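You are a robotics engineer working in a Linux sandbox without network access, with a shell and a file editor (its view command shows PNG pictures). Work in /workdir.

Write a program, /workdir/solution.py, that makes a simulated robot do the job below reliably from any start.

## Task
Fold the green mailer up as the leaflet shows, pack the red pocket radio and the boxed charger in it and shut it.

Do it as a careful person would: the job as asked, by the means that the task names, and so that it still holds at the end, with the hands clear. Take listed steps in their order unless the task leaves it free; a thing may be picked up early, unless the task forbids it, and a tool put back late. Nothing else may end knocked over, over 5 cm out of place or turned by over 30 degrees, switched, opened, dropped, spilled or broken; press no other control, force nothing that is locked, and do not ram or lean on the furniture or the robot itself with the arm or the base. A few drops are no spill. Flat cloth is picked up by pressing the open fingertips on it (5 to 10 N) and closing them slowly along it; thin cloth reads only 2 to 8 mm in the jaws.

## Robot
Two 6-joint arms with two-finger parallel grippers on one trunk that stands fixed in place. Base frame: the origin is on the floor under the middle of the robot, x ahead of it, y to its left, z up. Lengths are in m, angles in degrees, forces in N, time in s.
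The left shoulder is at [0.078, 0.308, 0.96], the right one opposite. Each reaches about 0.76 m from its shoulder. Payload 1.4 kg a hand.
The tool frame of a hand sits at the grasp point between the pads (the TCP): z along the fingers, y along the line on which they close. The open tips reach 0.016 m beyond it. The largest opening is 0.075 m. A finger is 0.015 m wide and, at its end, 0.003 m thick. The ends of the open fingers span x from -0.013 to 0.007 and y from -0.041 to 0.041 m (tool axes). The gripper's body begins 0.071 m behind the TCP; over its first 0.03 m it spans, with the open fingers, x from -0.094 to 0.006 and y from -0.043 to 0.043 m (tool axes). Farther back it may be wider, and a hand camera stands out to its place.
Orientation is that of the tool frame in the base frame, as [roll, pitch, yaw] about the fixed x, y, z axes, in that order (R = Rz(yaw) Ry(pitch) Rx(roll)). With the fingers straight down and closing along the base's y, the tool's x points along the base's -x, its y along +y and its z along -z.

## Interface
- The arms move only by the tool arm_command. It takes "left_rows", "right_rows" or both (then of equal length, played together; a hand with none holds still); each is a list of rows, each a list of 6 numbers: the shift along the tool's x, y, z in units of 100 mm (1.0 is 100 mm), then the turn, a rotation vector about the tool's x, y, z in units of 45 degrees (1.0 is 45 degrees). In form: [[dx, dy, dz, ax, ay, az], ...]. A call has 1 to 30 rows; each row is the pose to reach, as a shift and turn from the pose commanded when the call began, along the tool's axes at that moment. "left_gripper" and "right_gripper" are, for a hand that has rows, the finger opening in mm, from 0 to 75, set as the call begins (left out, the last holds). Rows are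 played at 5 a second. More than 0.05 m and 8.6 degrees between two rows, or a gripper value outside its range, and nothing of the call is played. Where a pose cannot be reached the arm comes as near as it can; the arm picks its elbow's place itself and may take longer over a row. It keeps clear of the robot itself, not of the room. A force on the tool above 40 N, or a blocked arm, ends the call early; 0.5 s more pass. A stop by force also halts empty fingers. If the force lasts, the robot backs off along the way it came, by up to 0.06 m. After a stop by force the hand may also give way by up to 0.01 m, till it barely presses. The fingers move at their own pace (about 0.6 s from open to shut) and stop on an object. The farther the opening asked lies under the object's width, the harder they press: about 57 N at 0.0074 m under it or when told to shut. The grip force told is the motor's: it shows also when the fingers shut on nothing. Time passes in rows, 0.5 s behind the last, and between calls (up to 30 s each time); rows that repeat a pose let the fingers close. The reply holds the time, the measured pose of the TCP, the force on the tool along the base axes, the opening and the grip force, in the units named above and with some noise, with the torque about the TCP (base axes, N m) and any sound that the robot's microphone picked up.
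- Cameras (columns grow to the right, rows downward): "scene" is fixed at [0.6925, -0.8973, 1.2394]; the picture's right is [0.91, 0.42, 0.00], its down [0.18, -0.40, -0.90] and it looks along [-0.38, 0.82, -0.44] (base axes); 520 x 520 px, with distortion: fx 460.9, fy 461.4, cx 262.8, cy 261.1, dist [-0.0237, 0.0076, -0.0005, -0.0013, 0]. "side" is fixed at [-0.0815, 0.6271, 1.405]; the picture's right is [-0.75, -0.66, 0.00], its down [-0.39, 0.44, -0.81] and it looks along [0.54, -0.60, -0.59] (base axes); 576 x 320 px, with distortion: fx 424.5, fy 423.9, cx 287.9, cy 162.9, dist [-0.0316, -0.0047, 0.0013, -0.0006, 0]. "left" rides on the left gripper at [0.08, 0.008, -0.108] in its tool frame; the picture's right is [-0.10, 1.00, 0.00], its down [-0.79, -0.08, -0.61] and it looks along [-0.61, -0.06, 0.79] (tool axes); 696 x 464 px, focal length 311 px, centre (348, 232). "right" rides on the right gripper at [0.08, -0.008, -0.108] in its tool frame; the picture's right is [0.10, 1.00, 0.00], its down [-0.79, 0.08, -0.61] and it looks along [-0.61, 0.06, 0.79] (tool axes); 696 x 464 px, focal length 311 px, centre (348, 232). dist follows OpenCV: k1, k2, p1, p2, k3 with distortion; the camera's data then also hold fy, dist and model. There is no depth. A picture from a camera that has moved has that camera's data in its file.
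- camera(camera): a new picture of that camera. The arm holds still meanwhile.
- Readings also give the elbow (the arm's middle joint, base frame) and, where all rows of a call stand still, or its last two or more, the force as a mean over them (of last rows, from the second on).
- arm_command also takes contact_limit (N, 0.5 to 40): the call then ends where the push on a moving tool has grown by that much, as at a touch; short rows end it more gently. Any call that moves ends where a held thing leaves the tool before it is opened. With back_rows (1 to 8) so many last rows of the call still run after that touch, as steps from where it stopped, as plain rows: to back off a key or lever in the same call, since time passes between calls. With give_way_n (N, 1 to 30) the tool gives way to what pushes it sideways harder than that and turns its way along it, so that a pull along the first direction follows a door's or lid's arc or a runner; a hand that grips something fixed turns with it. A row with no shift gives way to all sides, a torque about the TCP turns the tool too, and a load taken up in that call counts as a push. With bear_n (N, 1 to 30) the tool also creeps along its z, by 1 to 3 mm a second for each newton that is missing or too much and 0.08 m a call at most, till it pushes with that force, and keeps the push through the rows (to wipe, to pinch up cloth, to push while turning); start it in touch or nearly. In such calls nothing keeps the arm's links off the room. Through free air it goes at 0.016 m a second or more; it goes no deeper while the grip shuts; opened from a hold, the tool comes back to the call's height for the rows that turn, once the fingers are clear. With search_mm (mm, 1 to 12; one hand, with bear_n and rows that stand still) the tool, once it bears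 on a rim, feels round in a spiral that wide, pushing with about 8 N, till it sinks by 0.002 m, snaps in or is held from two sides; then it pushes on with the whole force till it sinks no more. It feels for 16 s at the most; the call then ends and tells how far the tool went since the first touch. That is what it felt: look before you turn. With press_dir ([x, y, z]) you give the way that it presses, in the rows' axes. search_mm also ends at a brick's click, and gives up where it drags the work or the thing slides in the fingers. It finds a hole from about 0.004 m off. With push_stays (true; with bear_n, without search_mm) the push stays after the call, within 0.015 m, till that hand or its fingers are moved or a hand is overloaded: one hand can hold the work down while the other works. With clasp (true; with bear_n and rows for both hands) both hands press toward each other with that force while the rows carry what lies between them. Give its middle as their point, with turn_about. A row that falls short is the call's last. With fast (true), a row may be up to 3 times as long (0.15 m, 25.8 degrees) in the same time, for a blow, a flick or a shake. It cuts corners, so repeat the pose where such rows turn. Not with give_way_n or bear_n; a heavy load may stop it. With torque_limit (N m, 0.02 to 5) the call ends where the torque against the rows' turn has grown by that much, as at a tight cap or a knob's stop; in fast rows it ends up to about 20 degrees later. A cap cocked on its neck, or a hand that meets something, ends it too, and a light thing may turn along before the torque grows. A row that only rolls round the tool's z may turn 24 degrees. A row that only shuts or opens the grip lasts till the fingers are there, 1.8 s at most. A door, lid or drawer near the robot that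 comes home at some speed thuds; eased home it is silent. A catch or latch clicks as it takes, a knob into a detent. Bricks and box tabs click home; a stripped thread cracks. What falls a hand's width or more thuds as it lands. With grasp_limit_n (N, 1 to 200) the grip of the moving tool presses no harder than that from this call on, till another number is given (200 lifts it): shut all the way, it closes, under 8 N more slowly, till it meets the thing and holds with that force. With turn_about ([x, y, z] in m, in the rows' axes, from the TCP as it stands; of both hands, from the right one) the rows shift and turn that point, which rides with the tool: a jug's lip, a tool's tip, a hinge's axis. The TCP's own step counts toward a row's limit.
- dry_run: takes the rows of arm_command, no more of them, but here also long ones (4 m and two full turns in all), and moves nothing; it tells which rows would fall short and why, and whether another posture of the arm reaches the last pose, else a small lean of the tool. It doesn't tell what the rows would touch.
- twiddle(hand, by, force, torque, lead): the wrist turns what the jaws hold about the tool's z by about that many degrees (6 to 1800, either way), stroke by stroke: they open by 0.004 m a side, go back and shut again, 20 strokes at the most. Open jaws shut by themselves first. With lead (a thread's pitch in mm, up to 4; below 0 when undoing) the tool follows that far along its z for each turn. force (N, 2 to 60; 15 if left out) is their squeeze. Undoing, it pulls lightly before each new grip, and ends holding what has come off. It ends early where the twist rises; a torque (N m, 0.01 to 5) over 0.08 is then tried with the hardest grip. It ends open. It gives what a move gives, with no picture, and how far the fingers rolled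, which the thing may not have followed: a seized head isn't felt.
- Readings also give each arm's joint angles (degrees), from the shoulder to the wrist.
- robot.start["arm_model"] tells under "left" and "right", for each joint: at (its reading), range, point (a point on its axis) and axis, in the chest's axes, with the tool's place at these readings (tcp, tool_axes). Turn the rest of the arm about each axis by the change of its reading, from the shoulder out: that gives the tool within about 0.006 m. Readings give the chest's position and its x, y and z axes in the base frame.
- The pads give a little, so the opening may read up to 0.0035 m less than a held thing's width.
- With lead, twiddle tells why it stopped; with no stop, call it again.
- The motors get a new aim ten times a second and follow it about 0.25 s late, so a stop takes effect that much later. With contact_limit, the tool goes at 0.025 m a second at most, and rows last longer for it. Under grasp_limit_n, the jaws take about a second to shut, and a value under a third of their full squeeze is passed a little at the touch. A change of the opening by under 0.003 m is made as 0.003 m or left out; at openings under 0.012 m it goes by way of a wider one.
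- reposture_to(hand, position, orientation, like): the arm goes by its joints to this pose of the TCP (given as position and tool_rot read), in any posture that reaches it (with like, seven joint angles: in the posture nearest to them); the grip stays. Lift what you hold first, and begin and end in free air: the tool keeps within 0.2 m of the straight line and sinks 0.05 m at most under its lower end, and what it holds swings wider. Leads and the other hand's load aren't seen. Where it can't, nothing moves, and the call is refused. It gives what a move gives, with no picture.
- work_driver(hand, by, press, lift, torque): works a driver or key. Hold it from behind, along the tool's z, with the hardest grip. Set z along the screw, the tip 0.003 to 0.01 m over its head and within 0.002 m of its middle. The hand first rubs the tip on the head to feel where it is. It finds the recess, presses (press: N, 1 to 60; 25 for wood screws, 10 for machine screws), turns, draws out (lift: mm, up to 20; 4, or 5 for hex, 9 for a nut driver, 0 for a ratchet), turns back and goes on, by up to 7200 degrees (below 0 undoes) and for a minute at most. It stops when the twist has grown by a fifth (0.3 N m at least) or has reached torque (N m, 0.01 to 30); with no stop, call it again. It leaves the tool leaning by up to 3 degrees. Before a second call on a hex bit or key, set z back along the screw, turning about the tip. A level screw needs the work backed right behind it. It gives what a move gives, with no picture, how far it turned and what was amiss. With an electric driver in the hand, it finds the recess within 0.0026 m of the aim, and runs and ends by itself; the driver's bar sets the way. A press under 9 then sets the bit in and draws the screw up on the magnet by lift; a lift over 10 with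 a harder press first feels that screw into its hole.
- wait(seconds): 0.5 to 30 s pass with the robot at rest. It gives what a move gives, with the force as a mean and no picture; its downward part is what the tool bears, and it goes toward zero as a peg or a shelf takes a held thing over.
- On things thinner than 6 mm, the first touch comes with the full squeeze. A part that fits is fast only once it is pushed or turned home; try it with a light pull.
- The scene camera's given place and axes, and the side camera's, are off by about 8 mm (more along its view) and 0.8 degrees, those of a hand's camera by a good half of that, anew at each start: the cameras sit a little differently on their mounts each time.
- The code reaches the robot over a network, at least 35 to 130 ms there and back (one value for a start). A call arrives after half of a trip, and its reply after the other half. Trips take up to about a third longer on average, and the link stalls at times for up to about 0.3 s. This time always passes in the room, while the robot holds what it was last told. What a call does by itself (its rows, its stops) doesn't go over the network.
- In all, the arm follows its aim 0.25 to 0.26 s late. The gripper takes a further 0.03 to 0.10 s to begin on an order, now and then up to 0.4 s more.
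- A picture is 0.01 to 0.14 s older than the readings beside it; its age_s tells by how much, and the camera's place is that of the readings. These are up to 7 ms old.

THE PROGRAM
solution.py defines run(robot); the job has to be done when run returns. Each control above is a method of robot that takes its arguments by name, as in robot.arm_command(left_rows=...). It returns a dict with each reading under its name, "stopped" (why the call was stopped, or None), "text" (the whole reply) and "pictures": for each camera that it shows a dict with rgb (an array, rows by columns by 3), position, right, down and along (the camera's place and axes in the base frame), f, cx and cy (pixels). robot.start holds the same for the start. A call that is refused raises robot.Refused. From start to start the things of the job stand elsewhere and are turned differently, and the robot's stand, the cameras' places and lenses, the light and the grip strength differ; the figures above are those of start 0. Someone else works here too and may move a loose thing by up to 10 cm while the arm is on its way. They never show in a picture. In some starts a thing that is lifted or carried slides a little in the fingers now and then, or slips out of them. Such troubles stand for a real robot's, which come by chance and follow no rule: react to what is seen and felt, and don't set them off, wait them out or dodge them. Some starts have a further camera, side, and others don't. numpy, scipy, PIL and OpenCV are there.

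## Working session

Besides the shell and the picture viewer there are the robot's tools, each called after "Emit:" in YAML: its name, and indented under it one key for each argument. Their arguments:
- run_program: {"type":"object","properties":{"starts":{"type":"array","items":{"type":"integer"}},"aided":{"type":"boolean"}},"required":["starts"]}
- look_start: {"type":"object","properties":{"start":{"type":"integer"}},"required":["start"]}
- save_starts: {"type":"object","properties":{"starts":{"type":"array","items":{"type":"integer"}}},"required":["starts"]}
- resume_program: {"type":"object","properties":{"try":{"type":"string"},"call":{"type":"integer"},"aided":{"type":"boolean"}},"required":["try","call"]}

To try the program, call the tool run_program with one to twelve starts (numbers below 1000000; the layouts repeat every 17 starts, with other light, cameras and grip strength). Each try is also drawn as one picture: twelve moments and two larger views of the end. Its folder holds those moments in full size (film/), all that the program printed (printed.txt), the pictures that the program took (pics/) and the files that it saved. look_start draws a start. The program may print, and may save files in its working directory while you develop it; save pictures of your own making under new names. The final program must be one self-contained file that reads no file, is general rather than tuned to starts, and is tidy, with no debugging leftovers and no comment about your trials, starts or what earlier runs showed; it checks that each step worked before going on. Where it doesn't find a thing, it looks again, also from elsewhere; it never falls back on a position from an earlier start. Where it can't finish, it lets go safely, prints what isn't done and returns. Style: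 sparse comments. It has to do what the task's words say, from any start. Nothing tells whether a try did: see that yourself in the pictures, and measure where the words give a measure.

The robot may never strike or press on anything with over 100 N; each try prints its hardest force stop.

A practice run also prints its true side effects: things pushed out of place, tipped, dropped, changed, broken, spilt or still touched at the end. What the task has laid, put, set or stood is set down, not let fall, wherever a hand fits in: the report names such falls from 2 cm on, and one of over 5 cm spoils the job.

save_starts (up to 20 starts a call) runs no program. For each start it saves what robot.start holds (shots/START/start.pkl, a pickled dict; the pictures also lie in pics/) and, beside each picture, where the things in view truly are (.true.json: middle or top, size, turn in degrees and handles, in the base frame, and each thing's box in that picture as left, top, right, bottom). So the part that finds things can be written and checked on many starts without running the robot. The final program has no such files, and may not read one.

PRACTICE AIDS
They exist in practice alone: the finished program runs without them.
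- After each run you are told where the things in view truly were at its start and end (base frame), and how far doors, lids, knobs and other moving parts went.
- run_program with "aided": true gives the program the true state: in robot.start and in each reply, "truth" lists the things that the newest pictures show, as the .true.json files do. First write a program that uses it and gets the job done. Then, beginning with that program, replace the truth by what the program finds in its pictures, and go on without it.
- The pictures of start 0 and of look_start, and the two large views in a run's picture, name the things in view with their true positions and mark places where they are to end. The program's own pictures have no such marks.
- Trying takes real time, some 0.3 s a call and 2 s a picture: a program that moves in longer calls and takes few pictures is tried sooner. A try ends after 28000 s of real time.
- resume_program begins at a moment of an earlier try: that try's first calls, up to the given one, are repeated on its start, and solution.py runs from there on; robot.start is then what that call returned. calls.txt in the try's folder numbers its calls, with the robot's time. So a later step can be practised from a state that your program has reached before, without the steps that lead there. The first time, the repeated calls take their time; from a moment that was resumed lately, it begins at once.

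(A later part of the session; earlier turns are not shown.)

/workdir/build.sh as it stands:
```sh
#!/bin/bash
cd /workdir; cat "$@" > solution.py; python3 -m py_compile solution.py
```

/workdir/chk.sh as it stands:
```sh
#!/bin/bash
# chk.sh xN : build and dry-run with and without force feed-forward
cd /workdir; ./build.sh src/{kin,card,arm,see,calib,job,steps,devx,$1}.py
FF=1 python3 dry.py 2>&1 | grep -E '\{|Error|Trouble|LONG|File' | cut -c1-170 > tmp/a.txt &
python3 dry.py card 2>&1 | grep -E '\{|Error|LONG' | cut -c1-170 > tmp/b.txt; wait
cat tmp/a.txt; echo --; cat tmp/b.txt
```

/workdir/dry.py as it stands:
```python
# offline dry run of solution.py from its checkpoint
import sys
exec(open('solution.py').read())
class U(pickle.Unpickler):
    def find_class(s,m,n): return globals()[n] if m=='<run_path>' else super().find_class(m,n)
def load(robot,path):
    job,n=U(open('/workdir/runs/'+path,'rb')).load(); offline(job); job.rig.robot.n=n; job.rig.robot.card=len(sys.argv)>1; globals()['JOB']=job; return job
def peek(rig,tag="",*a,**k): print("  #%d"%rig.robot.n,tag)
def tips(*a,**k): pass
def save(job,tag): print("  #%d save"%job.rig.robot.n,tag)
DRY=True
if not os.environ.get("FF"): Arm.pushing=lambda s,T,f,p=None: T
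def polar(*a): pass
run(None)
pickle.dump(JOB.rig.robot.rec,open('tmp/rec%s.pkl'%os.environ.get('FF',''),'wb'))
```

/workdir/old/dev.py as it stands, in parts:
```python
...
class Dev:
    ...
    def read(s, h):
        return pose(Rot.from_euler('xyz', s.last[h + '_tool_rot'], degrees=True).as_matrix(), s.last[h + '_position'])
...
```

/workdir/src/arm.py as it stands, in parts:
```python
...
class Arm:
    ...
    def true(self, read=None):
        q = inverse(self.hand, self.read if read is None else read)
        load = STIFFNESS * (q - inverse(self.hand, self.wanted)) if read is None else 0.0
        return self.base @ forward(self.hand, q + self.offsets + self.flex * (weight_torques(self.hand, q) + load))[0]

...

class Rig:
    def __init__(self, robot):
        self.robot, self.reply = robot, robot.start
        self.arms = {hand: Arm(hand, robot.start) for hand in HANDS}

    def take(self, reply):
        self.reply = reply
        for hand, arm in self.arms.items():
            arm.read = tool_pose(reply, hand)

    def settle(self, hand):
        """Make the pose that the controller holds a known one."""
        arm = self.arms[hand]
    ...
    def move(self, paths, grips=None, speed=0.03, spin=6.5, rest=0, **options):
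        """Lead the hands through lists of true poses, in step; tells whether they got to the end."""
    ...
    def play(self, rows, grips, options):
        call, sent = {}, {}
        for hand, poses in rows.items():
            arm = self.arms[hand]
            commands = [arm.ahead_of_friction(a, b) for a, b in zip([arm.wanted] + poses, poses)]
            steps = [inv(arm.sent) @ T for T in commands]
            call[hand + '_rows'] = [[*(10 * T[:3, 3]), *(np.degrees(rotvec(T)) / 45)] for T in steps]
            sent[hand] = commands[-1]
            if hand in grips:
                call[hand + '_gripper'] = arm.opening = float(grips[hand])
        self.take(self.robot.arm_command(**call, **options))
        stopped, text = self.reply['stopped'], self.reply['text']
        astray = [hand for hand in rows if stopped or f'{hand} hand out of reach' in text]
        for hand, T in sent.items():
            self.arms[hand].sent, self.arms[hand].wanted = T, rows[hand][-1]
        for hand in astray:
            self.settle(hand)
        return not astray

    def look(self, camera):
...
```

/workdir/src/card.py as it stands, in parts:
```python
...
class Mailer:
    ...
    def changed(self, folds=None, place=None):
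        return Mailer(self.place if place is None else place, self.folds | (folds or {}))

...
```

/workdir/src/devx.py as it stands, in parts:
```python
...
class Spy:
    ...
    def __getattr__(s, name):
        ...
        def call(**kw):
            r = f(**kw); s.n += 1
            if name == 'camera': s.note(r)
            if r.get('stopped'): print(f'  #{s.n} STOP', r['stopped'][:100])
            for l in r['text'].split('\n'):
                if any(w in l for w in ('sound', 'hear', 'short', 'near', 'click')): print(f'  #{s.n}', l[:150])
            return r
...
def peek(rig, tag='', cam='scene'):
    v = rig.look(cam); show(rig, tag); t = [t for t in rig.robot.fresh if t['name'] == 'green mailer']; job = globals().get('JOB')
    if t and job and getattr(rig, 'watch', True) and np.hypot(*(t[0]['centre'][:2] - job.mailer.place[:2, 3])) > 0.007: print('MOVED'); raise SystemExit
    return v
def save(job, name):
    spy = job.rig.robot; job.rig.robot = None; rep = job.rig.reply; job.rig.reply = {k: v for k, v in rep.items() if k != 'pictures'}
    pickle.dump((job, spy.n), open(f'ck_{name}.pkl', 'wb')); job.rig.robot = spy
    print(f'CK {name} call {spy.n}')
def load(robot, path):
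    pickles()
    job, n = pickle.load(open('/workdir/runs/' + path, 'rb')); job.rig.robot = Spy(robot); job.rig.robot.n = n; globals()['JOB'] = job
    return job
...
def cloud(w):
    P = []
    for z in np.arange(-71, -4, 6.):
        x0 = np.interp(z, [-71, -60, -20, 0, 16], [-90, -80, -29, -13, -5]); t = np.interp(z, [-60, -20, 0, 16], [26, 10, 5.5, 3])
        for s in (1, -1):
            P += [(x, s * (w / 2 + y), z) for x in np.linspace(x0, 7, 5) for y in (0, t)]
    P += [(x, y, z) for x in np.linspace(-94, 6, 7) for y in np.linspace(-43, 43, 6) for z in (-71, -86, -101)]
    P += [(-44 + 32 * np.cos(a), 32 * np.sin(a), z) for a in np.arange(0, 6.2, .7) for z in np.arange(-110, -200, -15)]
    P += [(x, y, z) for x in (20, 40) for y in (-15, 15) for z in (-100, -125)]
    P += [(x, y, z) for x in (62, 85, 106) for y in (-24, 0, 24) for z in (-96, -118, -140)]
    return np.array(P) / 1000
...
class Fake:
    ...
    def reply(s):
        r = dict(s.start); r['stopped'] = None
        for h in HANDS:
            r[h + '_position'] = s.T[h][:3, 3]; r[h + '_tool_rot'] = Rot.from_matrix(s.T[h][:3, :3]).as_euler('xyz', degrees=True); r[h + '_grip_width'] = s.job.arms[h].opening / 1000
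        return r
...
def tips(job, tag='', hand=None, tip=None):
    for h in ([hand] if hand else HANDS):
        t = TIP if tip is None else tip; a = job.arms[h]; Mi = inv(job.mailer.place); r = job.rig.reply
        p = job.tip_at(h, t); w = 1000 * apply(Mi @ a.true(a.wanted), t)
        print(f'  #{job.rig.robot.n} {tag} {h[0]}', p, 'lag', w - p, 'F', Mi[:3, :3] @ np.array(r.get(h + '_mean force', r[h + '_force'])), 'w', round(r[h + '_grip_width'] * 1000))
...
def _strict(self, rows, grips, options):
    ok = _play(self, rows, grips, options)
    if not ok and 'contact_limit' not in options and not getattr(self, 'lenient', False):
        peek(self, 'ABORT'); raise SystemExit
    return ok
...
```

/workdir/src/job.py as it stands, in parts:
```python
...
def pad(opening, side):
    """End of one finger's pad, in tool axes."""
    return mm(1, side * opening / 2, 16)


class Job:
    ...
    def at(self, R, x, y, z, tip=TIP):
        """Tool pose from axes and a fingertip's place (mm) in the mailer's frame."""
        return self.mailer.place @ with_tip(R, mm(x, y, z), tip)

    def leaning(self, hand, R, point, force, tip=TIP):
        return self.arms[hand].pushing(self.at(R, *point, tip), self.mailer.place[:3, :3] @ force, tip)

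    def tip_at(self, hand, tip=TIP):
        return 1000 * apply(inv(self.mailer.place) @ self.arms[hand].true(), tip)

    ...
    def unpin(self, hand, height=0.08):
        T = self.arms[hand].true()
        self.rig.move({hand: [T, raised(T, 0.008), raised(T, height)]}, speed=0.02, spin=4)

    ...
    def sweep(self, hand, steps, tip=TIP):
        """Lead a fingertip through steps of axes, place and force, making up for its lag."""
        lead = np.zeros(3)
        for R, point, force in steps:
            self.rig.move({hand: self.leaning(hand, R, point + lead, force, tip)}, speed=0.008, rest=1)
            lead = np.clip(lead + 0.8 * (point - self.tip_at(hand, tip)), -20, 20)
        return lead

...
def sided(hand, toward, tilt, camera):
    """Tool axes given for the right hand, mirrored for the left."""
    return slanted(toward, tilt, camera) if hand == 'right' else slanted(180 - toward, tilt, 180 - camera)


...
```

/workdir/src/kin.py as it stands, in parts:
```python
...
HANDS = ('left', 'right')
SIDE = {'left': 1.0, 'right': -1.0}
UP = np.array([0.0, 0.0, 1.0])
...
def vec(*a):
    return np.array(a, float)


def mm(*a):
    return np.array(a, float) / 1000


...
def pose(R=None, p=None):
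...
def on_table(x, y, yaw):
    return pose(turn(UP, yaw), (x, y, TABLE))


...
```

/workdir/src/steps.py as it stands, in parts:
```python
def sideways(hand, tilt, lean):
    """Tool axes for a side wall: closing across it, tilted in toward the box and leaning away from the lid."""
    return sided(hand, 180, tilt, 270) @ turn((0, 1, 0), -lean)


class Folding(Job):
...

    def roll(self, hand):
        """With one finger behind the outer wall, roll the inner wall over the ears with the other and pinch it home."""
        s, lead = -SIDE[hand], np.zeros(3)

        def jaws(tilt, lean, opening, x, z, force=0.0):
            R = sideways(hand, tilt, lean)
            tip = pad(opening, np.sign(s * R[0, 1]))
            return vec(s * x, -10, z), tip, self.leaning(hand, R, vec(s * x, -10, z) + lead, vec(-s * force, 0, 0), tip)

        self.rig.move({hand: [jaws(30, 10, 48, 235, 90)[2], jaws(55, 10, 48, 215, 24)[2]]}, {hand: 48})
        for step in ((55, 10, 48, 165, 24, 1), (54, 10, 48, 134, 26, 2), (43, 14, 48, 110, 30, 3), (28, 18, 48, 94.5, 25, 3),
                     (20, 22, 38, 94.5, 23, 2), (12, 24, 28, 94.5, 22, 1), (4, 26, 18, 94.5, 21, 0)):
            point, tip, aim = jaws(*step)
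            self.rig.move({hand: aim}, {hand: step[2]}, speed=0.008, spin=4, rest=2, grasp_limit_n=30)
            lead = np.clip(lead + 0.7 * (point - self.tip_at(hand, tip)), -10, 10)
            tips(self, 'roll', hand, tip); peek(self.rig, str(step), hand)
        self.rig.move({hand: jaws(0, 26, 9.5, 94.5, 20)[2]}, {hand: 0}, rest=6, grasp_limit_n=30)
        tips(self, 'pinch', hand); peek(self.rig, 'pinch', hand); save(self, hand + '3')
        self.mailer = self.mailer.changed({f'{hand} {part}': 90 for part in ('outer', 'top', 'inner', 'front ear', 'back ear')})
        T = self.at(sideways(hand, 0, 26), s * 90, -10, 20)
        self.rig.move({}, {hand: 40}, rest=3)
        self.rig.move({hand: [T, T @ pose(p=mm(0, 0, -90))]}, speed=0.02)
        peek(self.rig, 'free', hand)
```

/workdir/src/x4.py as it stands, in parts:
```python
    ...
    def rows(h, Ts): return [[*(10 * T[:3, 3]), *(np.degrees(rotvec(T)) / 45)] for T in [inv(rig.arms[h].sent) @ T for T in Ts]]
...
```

View /workdir/runs/039_start13/film.png

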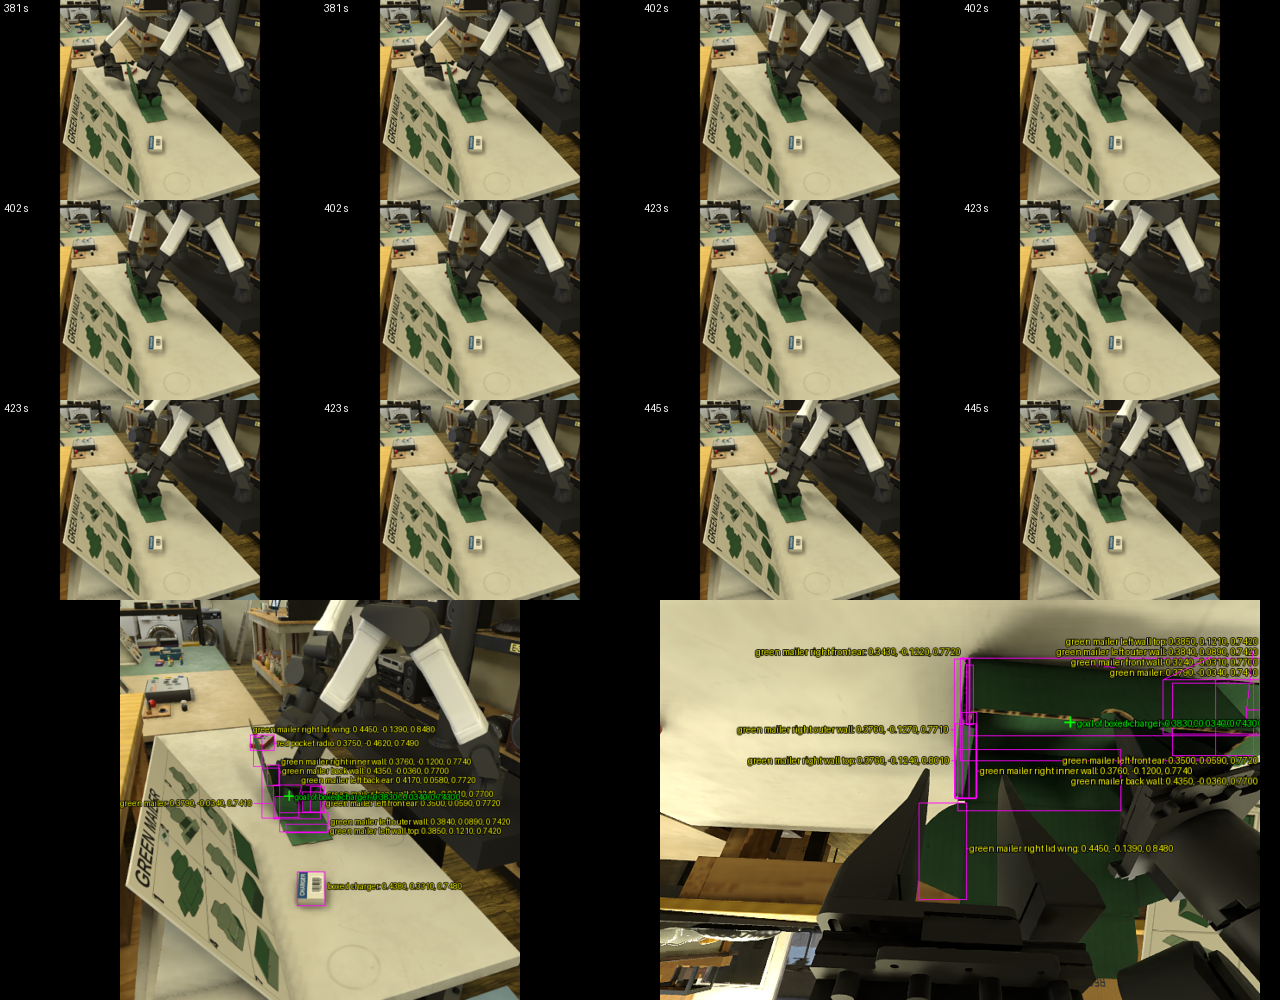

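```bash
cd /workdir && cat > src/x8.py <<'E'
def run(robot):
    job = load(robot, '039_start13/ck_right3.pkl'); rig = job.rig; job.__class__ = Folding
    hand, s = 'right', 1
    rig.move({}, {hand: 0}, rest=4); print(rig.reply['text'][-700:]); print([k for k in rig.reply if 'left' not in k and 'right' not in k]); peek(rig, 'wait', hand)
    T = job.at(sideways(hand, 0, 26), s * 90, -10, 20)
    rig.move({}, {hand: 40}, rest=3)
    rig.move({hand: [T, T @ pose(p=mm(0, 0, -70))]}, speed=0.02); peek(rig, 'free', hand)
    R = sideways(hand, 5, 12)
    rig.move({hand: job.at(R, s * 88, -10, 80)}, {hand: 0}, rest=3)
    job.sweep(hand, [(R, vec(s * 88, -10, 66), np.zeros(3))] * 2)
    here = job.tip_at(hand); tips(job, 'above', hand)
    for f in (10, 20, 28):
        rig.move({hand: job.leaning(hand, R, (*here[:2], 61), -f * UP)}, speed=0.006, rest=2)
        tips(job, 'press', hand); print(rig.reply['text'][-100:].replace('\n', ' ')); peek(rig, str(f), hand)
    job.unpin(hand, 0.04); peek(rig, 'free', hand); save(job, 'right')
E
./chk.sh x8
```

```text
--
  #266 {'r:right front ear': -1}
```

Emit:
resume_program:
  try: "039_start13"
  call: 265
  aided: true

```text
start 13: the program ran to its end; ended at 459 s after 16 calls; force stops 0; side effects: order box is still touched; picture: runs/040_start13/film.png
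truly, at the start (base frame, m): green mailer middle [0.395, -0.043, 0.741], turned 150.0 degrees; red pocket radio middle [0.375, -0.462, 0.749], turned -123.0 degrees; green mailer inside top [0.393, -0.046, 0.743], turned 150.0 degrees; boxed charger middle [0.438, 0.331, 0.748], turned -108.0 degrees; green mailer right front ear middle [0.338, 0.082, 0.741], turned to -0.0 degrees (shut 90.0, open 0.0); green mailer right wall top middle [0.261, 0.035, 0.741], turned to -0.0 degrees (shut 90.0, open 0.0); green mailer right outer wall middle [0.289, 0.019, 0.741], turned to -0.0 degrees (shut 90.0, open 0.0); green mailer right inner wall middle [0.234, 0.051, 0.741], turned to -0.0 degrees (shut 90.0, open 0.0); green mailer front wall middle [0.436, 0.026, 0.741], turned to 0.0 degrees (shut 90.0, open 0.0); green mailer right back ear middle [0.258, -0.054, 0.741], turned to 0.0 degrees (shut 90.0, open 0.0); green mailer lid middle [0.314, -0.18, 0.741], turned to -0.0 degrees (shut 90.0, open 0.0); green mailer back wall middle [0.354, -0.112, 0.741], turned to -0.0 degrees (shut 90.0, open 0.0); green mailer right lid wing middle [0.225, -0.129, 0.741], turned to 0.0 degrees (shut 90.0, open 0.0); green mailer tuck flap middle [0.276, -0.245, 0.741], turned to -0.0 degrees (shut 90.0, open 0.0); green mailer left lid wing middle [0.403, -0.233, 0.741], turned to 0.0 degrees (shut 90.0, open 0.0); green mailer left back ear middle [0.452, -0.168, 0.741], turned to 0.0 degrees (shut 90.0, open 0.0)
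truly, at the end (base frame, m): green mailer middle [0.379, -0.034, 0.741], turned -92.0 degrees; red pocket radio middle [0.375, -0.462, 0.749], turned -123.0 degrees; green mailer inside top [0.383, -0.034, 0.743], turned -92.0 degrees; boxed charger middle [0.438, 0.331, 0.748], turned -108.0 degrees; green mailer left front ear middle [0.349, 0.059, 0.772], turned to 85.6 degrees (shut 90.0, open 0.0); green mailer right inner wall middle [0.375, -0.136, 0.804], turned to 59.2 degrees (shut 90.0, open 0.0); green mailer front wall middle [0.324, -0.032, 0.77], turned to 81.3 degrees (shut 90.0, open 0.0); green mailer left back ear middle [0.416, 0.058, 0.772], turned to 81.2 degrees (shut 90.0, open 0.0); green mailer right wall top middle [0.374, -0.163, 0.79], turned to 48.3 degrees (shut 90.0, open 0.0); green mailer left outer wall middle [0.384, 0.089, 0.742], turned to 0.0 degrees (shut 90.0, open 0.0); green mailer back wall middle [0.435, -0.036, 0.77], turned to 81.8 degrees (shut 90.0, open 0.0); green mailer right front ear middle [0.342, -0.124, 0.772], turned to 86.1 degrees (shut 90.0, open 0.0); green mailer right lid wing middle [0.443, -0.139, 0.848], turned to 0.1 degrees (shut 90.0, open 0.0); green mailer right outer wall middle [0.375, -0.145, 0.764], turned to 51.1 degrees (shut 90.0, open 0.0); green mailer right back ear middle [0.409, -0.129, 0.772], turned to 79.8 degrees (shut 90.0, open 0.0); green mailer left wall top middle [0.385, 0.121, 0.742], turned to 0.0 degrees (shut 90.0, open 0.0)
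truly, parts that move: green mailer right front ear turns from 90 (shut) to 0 (open) degrees: -0 at the start, -0 to 93.1 on the way, 86.1 at the end; green mailer right wall top turns from 90 (shut) to 0 (open) degrees: -0 at the start, -0 to 78 on the way, 48.3 at the end; green mailer right outer wall turns from 90 (shut) to 0 (open) degrees: -0 at the start, -0 to 90.3 on the way, 51.1 at the end; green mailer right inner wall turns from 90 (shut) to 0 (open) degrees: -0 at the start, -0 to 110.2 on the way, 59.2 at the end; green mailer front wall turns from 90 (shut) to 0 (open) degrees: 0 at the start, 0 to 81.5 on the way, 81.3 at the end; green mailer right back ear turns from 90 (shut) to 0 (open) degrees: 0 at the start, 0 to 95.3 on the way, 79.8 at the end; green mailer lid turns from 90 (shut) to 0 (open) degrees: -0 at the start, -1.2 to -0 on the way, -1.2 at the end; green mailer back wall turns from 90 (shut) to 0 (open) degrees: -0 at the start, -0 to 81.8 on the way, 81.8 at the end
1.97, 3.41, 23.81]
left_moment: [-0.06, 0.09, -0.05]
left_grip_width: 0.0
left_finger_force: 38.6
left_joint angles: [41.8, 35.0, 0.0, 116.3, 3.3, 94.7, 50.3]
left_elbow: [0.188, 0.186, 1.1759]
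right_position: [0.3661, -0.1259, 0.7736]
right_tool_rot: [179.3, 28.6, 175.7]
right_force: [2.0, 0.4, 3.6]
right_mean force: [0.57, 0.79, 3.57]
right_moment: [-0.45, 0.32, 0.0]
right_grip_width: 0.009
right_finger_force: 29.4
right_joint angles: [33.4, 23.6, 0.0, 130.1, 2.5, 106.4, 34.0]
right_elbow: [0.165, -0.231, 1.202]
right joints allow a turn about the tool's z of: [80.0, -160.0]
chest position: [-0.0001, 0.0, 0.9599]
chest axes: [[1.0, 0.0, 0.0003], [0.0, 1.0, -0.0001], [-0.0003, 0.0001, 1.0]]
['stopped', 'text', 'time', 'chest position', 'chest axes', 'truth', 'pictures']
  #267 wait M[0.379, -0.034, 0.741] y-92.0 t0 riw=110 row=90 rfe=90 rwt=70 rbe=90 lfe=86 fw=82 lbe=81 bw=81
  #270 free M[0.379, -0.034, 0.741] y-92.0 t0 lfe=86 riw=59 fw=81 rfe=86 lbe=81 rwt=48 bw=81 row=51 rbe=80
  #273 above r [88.5 -9.9 66.6] lag [-1.1  1.4 -0.2] F [ 2.5 -3.3  0.5] w 0
  #274 press r [ 87.9 -11.3  64.1] lag [ 14.7 -18.1 -24.8] F [-0.   0.9 13.3] w 0
[-0.0002, 0.0, 0.9599] chest axes: [[1.0, 0.0, 0.0005], [0.0, 1.0, -0.0001], [-0.0005, 0.0001, 1.0]]
  #275 10 M[0.379, -0.034, 0.741] y-92.0 t0 riw=66 rfe=86 lfe=86 rwt=52 fw=81 row=49 rbe=82 lbe=81 bw=81
  #276 press r [ 87.1 -12.1  63.5] lag [ 30.3 -38.  -43.3] F [-0.   0.4 23. ] w 0
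[-0.0003, 0.0, 0.9599] chest axes: [[1.0, 0.0, 0.0006], [0.0, 1.0, -0.0001], [-0.0006, 0.0001, 1.0]]
  #277 20 M[0.379, -0.034, 0.741] y-92.0 t0 riw=69 rfe=87 rwt=50 lfe=86 fw=81 row=51 rbe=86 lbe=81 bw=81
  #278 press r [ 85.7 -13.6  59.6] lag [ 44.  -53.7 -52.8] F [-0.8  0.7 28.3] w 0
.0004, 0.0002, 0.9601] chest axes: [[1.0, 0.0, 0.0007], [0.0, 1.0, -0.0002], [-0.0007, 0.0002, 1.0]]
  #279 28 M[0.379, -0.034, 0.741] y-92.0 t0 riw=69 rfe=93 rwt=49 lfe=86 row=53 fw=82 rbe=92 lbe=81 bw=82
  #281 free M[0.379, -0.034, 0.741] y-92.0 t0 lfe=86 riw=59 fw=81 lbe=81 rwt=48 bw=82 rfe=86 row=51 rbe=80
CK right call 281
```

```bash
cd /workdir
python3 - <<'E'
s=open('src/steps.py').read()
a=s.index('    def roll')
s=s[:a]+'''    def hold_walls(self, hand):
        """Draw the front and back walls upright by the two ears on this hand's side, and keep them so."""
        s, edge = -SIDE[hand], mm(-19, 0, -8)
        R = sided(hand, 183, 47, 184)
        self.rig.move({hand: [self.at(R, s * 110, -8, 120, edge)]}, {hand: 50})
        self.rig.move({hand: [self.at(R, s * 92, 0, 72, edge)]}, {hand: 72})
        self.sweep(hand, [(R, vec(s * 92, 0, 64), np.zeros(3))], edge)
        self.rig.move({hand: self.leaning(hand, R, (s * 92, 0, 56), -8 * UP, edge)}, speed=0.008, rest=1)
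        tips(self, 'on ears', hand, edge); peek(self.rig, 'on ears', hand)
        for opening, z in ((56, 54), (38, 50)):
            self.rig.move({hand: self.leaning(hand, R, (s * 91, 0, z), -12 * UP, edge)}, {hand: opening}, speed=0.008, rest=2)
            tips(self, 'drawn', hand, edge); peek(self.rig, 'drawn', hand)

'''+s[a:]
a=s.index("        self.rig.move({hand: jaws(0, 26, 9.5")
s=s[:a]+'''        for tilt, z in ((-3, 22), (-8, 12)):
            point, tip, aim = jaws(tilt, 26, 9.5, 93.5, z)
            self.rig.move({hand: aim}, {hand: 0}, speed=0.004, rest=6, grasp_limit_n=7)
            tips(self, 'pinch', hand, tip); peek(self.rig, 'pinch', hand)
        save(self, hand + '3')
        self.mailer = self.mailer.changed({f'{hand} {part}': 90 for part in ('outer', 'top', 'inner', 'front ear', 'back ear')})
        T = self.at(sideways(hand, 0, 26), s * 90, -10, 20)
        self.rig.move({}, {hand: 40}, rest=3)
        self.rig.move({hand: [T, T @ pose(p=mm(0, 0, -90))]}, speed=0.02)
        peek(self.rig, 'free', hand)
'''
open('src/steps.py','w').write(s)
E
cat > src/x8.py <<'E'
def run(robot):
    job = load(robot, '038_start13/ck_right2.pkl'); rig = job.rig; job.__class__ = Folding
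    job.mailer = job.mailer.changed({'right outer': 26, 'right top': 48}, on_table(0.379, -0.033, -92))
    job.unpin('left', 0.11)
    job.hold_walls('left'); save(job, 'held')
    job.roll('right')
E
./chk.sh x8
```

```text
  #254 {'ltable': 6}
  #255 {'ltable': 3}
--
  #251 {'l:left wing': -1}
  #252 {'l:left wing': -1, 'l:left front ear': 2, 'l:left back ear': 3}
  #253 {'l:left front ear': -1, 'l:left back ear': 0, 'l:left wing': -1}
  #254 {'l:left front ear': -1, 'l:left back ear': -1}
  #255 {'l:left front ear': 0, 'l:left back ear': -1}
  #257 {'r:right inner': -1}
  #258 {'r:right inner': -1, 'r:right top': 4}
  #259 {'r:right top': 0, 'r:right inner': -1}
  #260 {'r:right inner': -1}
  #262 {'r:right front ear': 2}
  #263 {'r:right front ear': -1}
  #264 {'r:right front ear': -1}
  #265 {'r:right front ear': -1}
```

```bash
cd /workdir && sed -i 's/R = sided(hand, 183, 47, 184)/R = sided(hand, 176, 46, 176)/; s/{hand: 72})/{hand: 70})/' src/steps.py && ./chk.sh x8 | head -9
```

```text
  #250 {'ljoint': 2}
  #251 {'ljoint': -1}
  #252 {'ljoint': -1}
  #253 {'ljoint': -2}
  #254 {'ljoint': -2, 'ltable': 4}
  #255 {'ljoint': -2, 'ltable': 3}
--
  #250 {'ljoint': 2}
  #251 {'ljoint': -1, 'l:left wing': 4}
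```

```bash
cd /workdir && sed -i 's/R = sided(hand, 176, 46, 176)/R = sided(hand, 181, 46, 182)/' src/steps.py && ./chk.sh x8 | head -12
```

```text
  #254 {'ltable': 5}
  #255 {'ltable': 3}
--
  #251 {'l:left wing': 1}
  #252 {'l:left wing': 1, 'l:left front ear': 2}
  #253 {'l:left front ear': 0, 'l:left back ear': 1, 'l:left wing': 1}
  #254 {'l:left front ear': 0, 'l:left back ear': 0}
  #255 {'l:left front ear': 1, 'l:left back ear': 0}
  #257 {'r:right inner': -1}
  #258 {'r:right inner': -1, 'r:right top': 4}
  #259 {'r:right top': 0, 'r:right inner': -1}
  #260 {'r:right inner': -1}
```

Emit:
resume_program:
  try: "038_start13"
  call: 248
  aided: true

```text
start 13: the program ran to its end; ended at 452 s after 24 calls; force stops 0; side effects: order box right side is still touched; order box right inner is still touched; picture: runs/041_start13/film.png
truly, at the start (base frame, m): green mailer middle [0.395, -0.043, 0.741], turned 150.0 degrees; red pocket radio middle [0.375, -0.462, 0.749], turned -123.0 degrees; green mailer inside top [0.393, -0.046, 0.743], turned 150.0 degrees; boxed charger middle [0.438, 0.331, 0.748], turned -108.0 degrees; green mailer right front ear middle [0.338, 0.082, 0.741], turned to -0.0 degrees (shut 90.0, open 0.0); green mailer right wall top middle [0.261, 0.035, 0.741], turned to -0.0 degrees (shut 90.0, open 0.0); green mailer right outer wall middle [0.289, 0.019, 0.741], turned to -0.0 degrees (shut 90.0, open 0.0); green mailer right inner wall middle [0.234, 0.051, 0.741], turned to -0.0 degrees (shut 90.0, open 0.0); green mailer front wall middle [0.436, 0.026, 0.741], turned to 0.0 degrees (shut 90.0, open 0.0); green mailer right back ear middle [0.258, -0.054, 0.741], turned to 0.0 degrees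 (shut 90.0, open 0.0); green mailer lid middle [0.314, -0.18, 0.741], turned to -0.0 degrees (shut 90.0, open 0.0); green mailer back wall middle [0.354, -0.112, 0.741], turned to -0.0 degrees (shut 90.0, open 0.0); green mailer right lid wing middle [0.225, -0.129, 0.741], turned to 0.0 degrees (shut 90.0, open 0.0); green mailer tuck flap middle [0.276, -0.245, 0.741], turned to -0.0 degrees (shut 90.0, open 0.0); green mailer left lid wing middle [0.403, -0.233, 0.741], turned to 0.0 degrees (shut 90.0, open 0.0); green mailer left back ear middle [0.452, -0.168, 0.741], turned to 0.0 degrees (shut 90.0, open 0.0)
truly, at the end (base frame, m): green mailer middle [0.384, -0.034, 0.741], turned -91.0 degrees; red pocket radio middle [0.375, -0.462, 0.749], turned -123.0 degrees; green mailer inside top [0.388, -0.034, 0.743], turned -91.0 degrees; boxed charger middle [0.438, 0.331, 0.748], turned -108.0 degrees; green mailer right wall top middle [0.383, -0.125, 0.8], turned to 84.5 degrees (shut 90.0, open 0.0); green mailer right inner wall middle [0.383, -0.106, 0.777], turned to 63.1 degrees (shut 90.0, open 0.0); green mailer right outer wall middle [0.383, -0.128, 0.771], turned to 88.3 degrees (shut 90.0, open 0.0); green mailer right front ear middle [0.35, -0.124, 0.772], turned to 89.1 degrees (shut 90.0, open 0.0); green mailer right back ear middle [0.415, -0.124, 0.771], turned to 89.2 degrees (shut 90.0, open 0.0); green mailer left back ear middle [0.418, 0.059, 0.771], turned to 81.3 degrees (shut 90.0, open 0.0); green mailer left front ear middle [0.353, 0.058, 0.772], turned to 85.7 degrees (shut 90.0, open 0.0); green mailer left lid wing middle [0.449, 0.068, 0.849], turned to -1.0 degrees (shut 90.0, open 0.0); green mailer left outer wall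 middle [0.386, 0.089, 0.742], turned to 0.2 degrees (shut 90.0, open 0.0); green mailer back wall middle [0.439, -0.035, 0.771], turned to 84.4 degrees (shut 90.0, open 0.0); green mailer right lid wing middle [0.447, -0.138, 0.849], turned to -1.5 degrees (shut 90.0, open 0.0); green mailer lid middle [0.448, -0.035, 0.849], turned to -1.2 degrees (shut 90.0, open 0.0)
truly, parts that move: green mailer right front ear turns from 90 (shut) to 0 (open) degrees: -0 at the start, -0 to 96.2 on the way, 89.1 at the end; green mailer right wall top turns from 90 (shut) to 0 (open) degrees: -0 at the start, -0 to 84.5 on the way, 84.5 at the end; green mailer right outer wall turns from 90 (shut) to 0 (open) degrees: -0 at the start, -0 to 90.4 on the way, 88.3 at the end; green mailer right inner wall turns from 90 (shut) to 0 (open) degrees: -0 at the start, -0 to 63.9 on the way, 63.1 at the end; green mailer front wall turns from 90 (shut) to 0 (open) degrees: 0 at the start, 0 to 86.8 on the way, 81.3 at the end; green mailer right back ear turns from 90 (shut) to 0 (open) degrees: 0 at the start, 0 to 90 on the way, 89.2 at the end; green mailer lid turns from 90 (shut) to 0 (open) degrees: -0 at the start, -7.5 to -0 on the way, -1.2 at the end; green mailer back wall turns from 90 (shut) to 0 (open) degrees: -0 at the start, -0 to 92.7 on the way, 84.4 at the end
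  #253 on ears l [-90.2   6.2  63.6] lag [-14.4 -21.1 -35.3] F [-0.7  2.1  9.8] w 70
  #254 on ears M[0.379, -0.034, 0.742] y-92.0 t0 lbe=81 lfe=88 riw=4 bw=81 fw=86 li=-1 rfe=86 rwt=48
  #255 drawn l [-89.8   6.5  61.7] lag [-20.7 -29.9 -48.5] F [-3.4 -0.2 15.1] w 56
  #256 drawn M[0.379, -0.034, 0.741] y-92.0 t0 lbe=81 lfe=87 llw=-4 riw=4 bw=87 li=-2 fw=87 rfe=86 rwt=48
  #257 drawn l [-89.7   9.   60.3] lag [-20.9 -32.5 -50.9] F [-3.7 -2.8 15. ] w 38
  #258 drawn M[0.379, -0.034, 0.742] y-92.0 t0 lbe=81 lfe=86 llw=-6 bw=93 li=-4 riw=4 fw=81 rfe=86 rwt=47
CK held call 258
  #260 roll r [164.6 -12.4  25.2] lag [-2.   1.2 -0.1] F [ 1.5  1.3 -1.1] w 48
  #261 (55, 10, 48, 165, 24, 1) M[0.379, -0.034, 0.741] y-92.0 t0 rwt=54 riw=5 lbe=82 lfe=86 row=39 llw=-6 rfe=86 rbe=88 bw=93 li=-4 fw=81
  #262 roll r [132.  -11.6  29.7] lag [-2.3  1.4 -2.1] F [ 2.   1.2 -0.2] w 48
  #263 (54, 10, 48, 134, 26, 2) M[0.379, -0.034, 0.741] y-92.0 t0 rwt=72 row=61 riw=7 lbe=82 rfe=86 lfe=86 rbe=88 llw=-6 bw=93 li=-4
  #264 roll r [106.9  -4.8  36.2] lag [-3.9 -3.6 -5. ] F [4.3 0.8 1.9] w 47
  #265 (43, 14, 48, 110, 30, 3) M[0.38, -0.035, 0.742] y-92.0 t0 rwt=80 riw=9 row=77 rfe=86 lbe=82 rbe=89 lfe=86 llw=-6 rlw=-8 bw=92 li=-5
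  #266 roll r [95.5  8.1 37.3] lag [ -9.3 -16.9 -14.3] F [ 7.6 -3.   6.9] w 48
  #267 (28, 18, 48, 94.5, 25, 3) M[0.382, -0.035, 0.742] y-91.0 t0 rwt=82 riw=15 row=88 rfe=91 rbe=89 lbe=83 lfe=86 llw=-3 rlw=-4 bw=91 li=-8
  #268 roll r [94.4  8.5 33.8] lag [ -6.  -26.  -16.7] F [4.5 1.2 5.5] w 37
  #269 (20, 22, 38, 94.5, 23, 2) M[0.382, -0.035, 0.741] y-91.0 t0 rwt=84 riw=39 row=90 rfe=96 rbe=90 lbe=84 lfe=86 llw=-6 rlw=-2 bw=91 li=-4
  #270 STOP stopped in row 4 (right hand): the held thing left the tool; the commanded pose is now the measured 
  #272 ABORT M[0.384, -0.034, 0.741] y-91.0 t0 rwt=84 riw=63 row=88 rfe=89 rbe=89 lbe=81 lfe=86 llw=-1 bw=84 rlw=-2 li=-1
```

```bash
cd /workdir && python3 - <<'E'
s=open('src/arm.py').read()
s=s.replace('''        astray = [hand for hand in rows if stopped or f'{hand} hand out of reach' in text]
        for hand, T in sent.items():
            self.arms[hand].sent, self.arms[hand].wanted = T, rows[hand][-1]
        for hand in astray:
            self.settle(hand)
        return not astray
''','''        astray = [hand for hand in HANDS if stopped or f'{hand} hand out of reach' in text]
        for hand, T in sent.items():
            self.arms[hand].sent, self.arms[hand].wanted = T, rows[hand][-1]
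        bystanders = {hand: self.arms[hand].true(self.arms[hand].wanted) for hand in astray if hand not in rows}
        for hand in astray:
            self.settle(hand)
        if bystanders and not self.mending:
            self.mending = True
            self.move(bystanders, speed=0.02, spin=4)
            self.mending = False
        return not astray
''').replace('''class Rig:
    def __init__(self, robot):
''','''class Rig:
    mending = False

    def __init__(self, robot):
''')
open('src/arm.py','w').write(s)
s=open('src/steps.py').read()
a=s.index('    def hold_walls')
s=s[:a]+'''    def hold_walls(self, hand):
        """Draw the front and back walls upright by the two ears on this hand's side, and keep them so."""
        s, edge = -SIDE[hand], mm(-28, 0, -8)
        R = sided(hand, 181, 46, 182)
        self.rig.move({hand: [self.at(R, s * 115, -8, 110, edge)]}, {hand: 50})
        self.rig.move({hand: [self.at(R, s * 98, -2, 68, edge)]}, {hand: 70})
        lead = self.sweep(hand, [(R, vec(s * 98, -2, 62), np.zeros(3))] * 2, edge)
        self.rig.move({hand: self.leaning(hand, R, vec(s * 98, -2, 56) + lead, -3 * UP, edge)}, speed=0.005, rest=1)
        tips(self, 'on ears', hand, edge); peek(self.rig, 'on ears', hand)
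        for opening, force in ((70, 8), (56, 11)):
            self.rig.move({hand: self.leaning(hand, R, vec(s * 98, -2, 56) + lead, -force * UP, edge)}, {hand: opening}, speed=0.008, rest=2)
            tips(self, 'drawn', hand, edge); peek(self.rig, 'drawn', hand)

    def roll(self, hand):
        """With one finger behind the outer wall, roll the inner wall over the ears with the other and pinch it home."""
        s, lead = -SIDE[hand], np.zeros(3)

        def jaws(tilt, lean, opening, x, z, push=0.0, down=0.0):
            R = sideways(hand, tilt, lean)
            point, tip = vec(s * x, -14, z), pad(opening, np.sign(s * R[0, 1]))
            return point, tip, self.leaning(hand, R, point + lead, vec(-s * push, 0, -down), tip)

        self.rig.move({hand: [jaws(30, 10, 48, 235, 90)[2], jaws(55, 10, 48, 215, 24)[2]]}, {hand: 48})
        for step in ((55, 12, 48, 165, 24, 1), (54, 14, 48, 134, 26, 2), (43, 18, 48, 110, 30, 3, 1), (28, 22, 48, 94.5, 26, 3, 3.5),
                     (20, 24, 38, 94.5, 24, 2, 3.5), (12, 26, 28, 94.5, 23, 1, 3), (4, 26, 18, 94.5, 22, 0, 2.5)):
            point, tip, aim = jaws(*step)
            for _ in range(2):
                if self.rig.move({hand: aim}, {hand: step[2]}, speed=0.008, spin=4, rest=2, grasp_limit_n=30):
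                    break
            lead = np.clip(lead + 0.6 * (point - self.tip_at(hand, tip)), -6, 6)
            tips(self, 'roll', hand, tip); peek(self.rig, str(step[2]), hand)
        save(self, hand + '3')
        for tilt, z, down in ((-3, 22, 2), (-7, 12, 7)):
            point, tip, aim = jaws(tilt, 26, 9.5, 94, z, 0, down)
            self.rig.move({hand: aim}, {hand: 0}, speed=0.004, rest=6, grasp_limit_n=7)
            tips(self, 'pinch', hand, tip); peek(self.rig, 'pinch', hand)
        self.mailer = self.mailer.changed({f'{hand} {part}': 90 for part in ('outer', 'top', 'inner', 'front ear', 'back ear')})
        T = self.at(sideways(hand, 0, 26), s * 90, -14, 20)
        self.rig.move({hand: jaws(-7, 26, 9.5, 94, 12)[2]}, {hand: 40}, rest=3)
        self.rig.move({hand: [T, T @ pose(p=mm(0, 0, -90))]}, speed=0.02)
        peek(self.rig, 'free', hand)
'''
open('src/steps.py','w').write(s)
s=open('src/devx.py').read()
s=s.replace("x0 = np.interp(z, [-71, -60, -20, 0, 16], [-90, -80, -29, -13, -5])","x0 = np.interp(z, [-71, -60, 16], [-90, -80, -5])")
s=s.replace("if not ok and 'contact_limit' not in options and","if not ok and 'contact_limit' not in options and 'grasp_limit_n' not in options and")
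s=s.replace("'sound', 'hear', 'short', 'near', 'click'","'sound', 'hear', 'short', 'near', 'click', 'micro'")
open('src/devx.py','w').write(s)
E
./chk.sh x8 | head -12
```

```text
--
  #251 {'l:left wing': 3}
  #252 {'l:left front ear': 2, 'l:left back ear': 1, 'l:left wing': 4}
  #254 {'l:left front ear': 0, 'l:left back ear': 0, 'l:left wing': 4}
  #255 {'l:left front ear': 0, 'l:left back ear': 0, 'l:left wing': 4}
  #256 {'l:left front ear': 1, 'l:left back ear': -1}
  #258 {'r:right inner': -1}
  #259 {'r:right inner': -1, 'r:right top': 3}
  #260 {'r:right top': -1, 'r:right inner': -1}
  #261 {'r:right inner': -1}
  #262 {'r:right front ear': 4}
  #263 {'r:right front ear': 2}
```

Emit:
resume_program:
  try: "038_start13"
  call: 248
  aided: true

```text
start 13: the program ran to its end; ended at 463 s after 33 calls; force stops 0; side effects: order box left front ear is still touched; order box left back ear is still touched; picture: runs/042_start13/film.png
truly, at the start (base frame, m): green mailer middle [0.395, -0.043, 0.741], turned 150.0 degrees; red pocket radio middle [0.375, -0.462, 0.749], turned -123.0 degrees; green mailer inside top [0.393, -0.046, 0.743], turned 150.0 degrees; boxed charger middle [0.438, 0.331, 0.748], turned -108.0 degrees; green mailer right front ear middle [0.338, 0.082, 0.741], turned to -0.0 degrees (shut 90.0, open 0.0); green mailer right wall top middle [0.261, 0.035, 0.741], turned to -0.0 degrees (shut 90.0, open 0.0); green mailer right outer wall middle [0.289, 0.019, 0.741], turned to -0.0 degrees (shut 90.0, open 0.0); green mailer right inner wall middle [0.234, 0.051, 0.741], turned to -0.0 degrees (shut 90.0, open 0.0); green mailer front wall middle [0.436, 0.026, 0.741], turned to 0.0 degrees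 (shut 90.0, open 0.0); green mailer right back ear middle [0.258, -0.054, 0.741], turned to 0.0 degrees (shut 90.0, open 0.0); green mailer lid middle [0.314, -0.18, 0.741], turned to -0.0 degrees (shut 90.0, open 0.0); green mailer back wall middle [0.354, -0.112, 0.741], turned to -0.0 degrees (shut 90.0, open 0.0); green mailer right lid wing middle [0.225, -0.129, 0.741], turned to 0.0 degrees (shut 90.0, open 0.0); green mailer tuck flap middle [0.276, -0.245, 0.741], turned to -0.0 degrees (shut 90.0, open 0.0); green mailer left lid wing middle [0.403, -0.233, 0.741], turned to 0.0 degrees (shut 90.0, open 0.0); green mailer left back ear middle [0.452, -0.168, 0.741], turned to 0.0 degrees (shut 90.0, open 0.0)
truly, at the end (base frame, m): green mailer middle [0.378, -0.034, 0.742], turned -93.0 degrees; red pocket radio middle [0.375, -0.462, 0.749], turned -123.0 degrees; green mailer inside top [0.382, -0.034, 0.743], turned -93.0 degrees; boxed charger middle [0.438, 0.331, 0.748], turned -108.0 degrees; green mailer left front ear middle [0.353, 0.059, 0.769], turned to 86.2 degrees (shut 90.0, open 0.0); green mailer left back ear middle [0.415, 0.058, 0.772], turned to 80.1 degrees (shut 90.0, open 0.0); green mailer right inner wall middle [0.373, -0.138, 0.809], turned to 44.7 degrees (shut 90.0, open 0.0); green mailer left outer wall middle [0.384, 0.088, 0.742], turned to 0.9 degrees (shut 90.0, open 0.0); green mailer left lid wing middle [0.448, 0.066, 0.849], turned to 0.1 degrees (shut 90.0, open 0.0); green mailer right front ear middle [0.345, -0.124, 0.769], turned to 86.2 degrees (shut 90.0, open 0.0); green mailer right wall top middle [0.372, -0.163, 0.79], turned to 50.9 degrees (shut 90.0, open 0.0); green mailer front wall middle [0.327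, -0.032, 0.77], turned to 89.9 degrees (shut 90.0, open 0.0); green mailer back wall middle [0.433, -0.037, 0.77], turned to 83.2 degrees (shut 90.0, open 0.0); green mailer left wall top middle [0.385, 0.121, 0.742], turned to 0.0 degrees (shut 90.0, open 0.0); green mailer lid middle [0.443, -0.037, 0.849], turned to -1.2 degrees (shut 90.0, open 0.0); green mailer right outer wall middle [0.373, -0.145, 0.764], turned to 51.3 degrees (shut 90.0, open 0.0)
truly, parts that move: green mailer right front ear turns from 90 (shut) to 0 (open) degrees: -0 at the start, -0 to 92 on the way, 86.2 at the end; green mailer right wall top turns from 90 (shut) to 0 (open) degrees: -0 at the start, -0 to 89.5 on the way, 50.9 at the end; green mailer right outer wall turns from 90 (shut) to 0 (open) degrees: -0 at the start, -0 to 90.5 on the way, 51.3 at the end; green mailer right inner wall turns from 90 (shut) to 0 (open) degrees: -0 at the start, -0 to 80 on the way, 44.7 at the end; green mailer front wall turns from 90 (shut) to 0 (open) degrees: 0 at the start, 0 to 90 on the way, 89.9 at the end; green mailer right back ear turns from 90 (shut) to 0 (open) degrees: 0 at the start, 0 to 93 on the way, 89.2 at the end; green mailer lid turns from 90 (shut) to 0 (open) degrees: -0 at the start, -1.2 to -0 on the way, -1.2 at the end; green mailer back wall turns from 90 (shut) to 0 (open) degrees: -0 at the start, -0 to 83.3 on the way, 83.2 at the end
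  #254 on ears l [-98.6  -3.8  57.3] lag [-4.  -2.6 -9.5] F [-0.6 -2.1  4.6] w 70
  #255 on ears M[0.379, -0.034, 0.741] y-92.0 t0 lfe=87 lbe=81 riw=4 fw=83 bw=81 li=-1 rfe=86 rwt=48
  #256 drawn l [-98.4  -3.9  56.8] lag [-12.3 -12.3 -25.5] F [-0.7 -1.2  8.9] w 70
  #257 drawn M[0.379, -0.034, 0.741] y-92.0 t0 lfe=88 lbe=82 riw=4 fw=82 bw=81 li=-1 rfe=86 rwt=48
  #258 drawn l [-98.5  -4.5  55.2] lag [-17.3 -18.1 -33.4] F [ 0.4  0.5 10. ] w 56
  #259 drawn M[0.379, -0.034, 0.742] y-92.0 t0 lfe=86 lbe=81 riw=4 fw=90 bw=82 li=-1 rfe=86 rwt=48
CK held call 259
  #261 roll r [164.8 -16.2  24.4] lag [-2.2  1.   0.8] F [ 1.7  1.3 -1. ] w 48
  #262 48 M[0.379, -0.034, 0.742] y-92.0 t0 rwt=53 riw=5 lfe=86 lbe=81 row=39 rfe=86 rbe=80 fw=90 bw=82
  #263 roll r [130.1 -15.6  30.1] lag [-0.5  0.8 -1.9] F [ 1.7  0.5 -0.3] w 48
  #264 48 M[0.379, -0.034, 0.741] y-92.0 t0 rwt=72 row=64 riw=7 rfe=87 lfe=86 lbe=81 rbe=83 fw=90 bw=81
  #265 roll r [105.5 -15.1  32.8] lag [-0.  -0.3 -3.6] F [1.1 1.3 0. ] w 48
  #266 48 M[0.379, -0.034, 0.741] y-92.0 t0 rwt=74 rfe=90 row=90 riw=8 lfe=86 lbe=81 rbe=91 fw=90 bw=81
  #267 roll r [ 93.4 -11.   28.2] lag [  1.1  -9.  -10.7] F [ 3.  -1.5  3.7] w 48
  #268 48 M[0.379, -0.034, 0.741] y-92.0 t0 rwt=83 rfe=90 riw=27 row=90 lfe=87 rbe=93 lbe=81 fw=90 bw=82
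  #269 roll r [93.5 -9.9 23.7] lag [  4.7 -12.  -11. ] F [ 2.  -0.9  3.5] w 37
  #270 38 M[0.379, -0.034, 0.741] y-92.0 t0 rfe=90 row=90 rwt=87 riw=48 lfe=87 rbe=92 lbe=81 fw=90 bw=83
  #271 roll r [93.9 -9.9 22.2] lag [  7.5 -13.5 -10.5] F [ 0.9 -1.2  3.4] w 27
  #272 28 M[0.379, -0.034, 0.741] y-92.0 t0 rfe=89 row=89 riw=65 rwt=89 lfe=87 rbe=89 lbe=81 fw=90 bw=83
  #273 roll r [ 92.2 -10.   23.5] lag [ 12.8 -15.1 -12.4] F [ 1.4 -1.5  4.5] w 19
  #274 18 M[0.379, -0.034, 0.741] y-92.0 t0 rfe=89 riw=74 row=89 rwt=90 lfe=87 rbe=89 lbe=81 low=1 fw=90 bw=83
CK right3 call 274
  #275 pinch r [87.5 -9.8 23.8] lag [ 15.5 -15.5 -12.1] F [ 1.4 -1.2  5. ] w 20
  #276 pinch M[0.379, -0.034, 0.741] y-92.0 t0 rfe=89 riw=76 row=89 rwt=88 lfe=87 rbe=90 lbe=81 low=1 fw=90 bw=83
  #277 pinch r [87.7 -8.  21.3] lag [ 21.4 -29.4 -29.3] F [ 1.8 -3.5 16.6] w 23
  #278 pinch M[0.379, -0.034, 0.741] y-92.0 t0 rfe=92 riw=80 row=90 rwt=84 lfe=86 rbe=91 lbe=81 low=1 fw=90 bw=83
  #281 free M[0.378, -0.034, 0.742] y-93.0 t0 lfe=86 lbe=80 riw=45 low=1 rfe=86 rwt=51 fw=90 bw=83 li=-1 row=51
```

```bash
cd /workdir && cat > src/x8.py <<'E'
def run(robot):
    job = load(robot, '042_start13/ck_right3.pkl'); rig = job.rig; job.__class__ = Folding
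    a = job.arms['left']; print('roll', a.true()[2, 1] * 56, a.true(a.wanted)[2, 1] * 56, a.true()[:3, 1], np.degrees(np.arccos(-a.true()[2, 2])))
    hand, s = 'right', 1
    def jaws(tilt, lean, opening, x, z, push=0.0, down=0.0):
        R = sideways(hand, tilt, lean)
        point, tip = vec(s * x, -14, z), pad(opening, np.sign(s * R[0, 1]))
        return point, tip, job.leaning(hand, R, point, vec(-s * push, 0, -down), tip)
    for tilt, z, down, grip in ((0, 22, 0, 15), (-2, 22, 0, 30), (-5, 21, 1, 6), (-7, 12, 6, 6), (-7, 5, 10, 10)):
        point, tip, aim = jaws(tilt, 26, 9.5, 95, z, 0, down)
        rig.move({hand: aim}, {hand: 0}, speed=0.004, rest=8, grasp_limit_n=grip)
        tips(job, f'pinch {grip} {rig.reply["right_finger_force"]}', hand, tip); peek(rig, 'pinch', hand)
    T = job.at(sideways(hand, 0, 26), s * 90, -14, 20)
    rig.move({hand: jaws(-7, 26, 9.5, 95, 8)[2]}, {hand: 40}, rest=3)
    rig.move({hand: [T, T @ pose(p=mm(0, 0, -70))]}, speed=0.02); peek(rig, 'free', hand); save(job, 'right4')
E
./chk.sh x8 | head -12
```

```text
--
  #275 {'r:right front ear': -1}
  #276 {'r:right front ear': 0}
  #277 {'r:right front ear': -1}
  #278 {'r:right front ear': -1}
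  #279 {'r:right front ear': -1}
```

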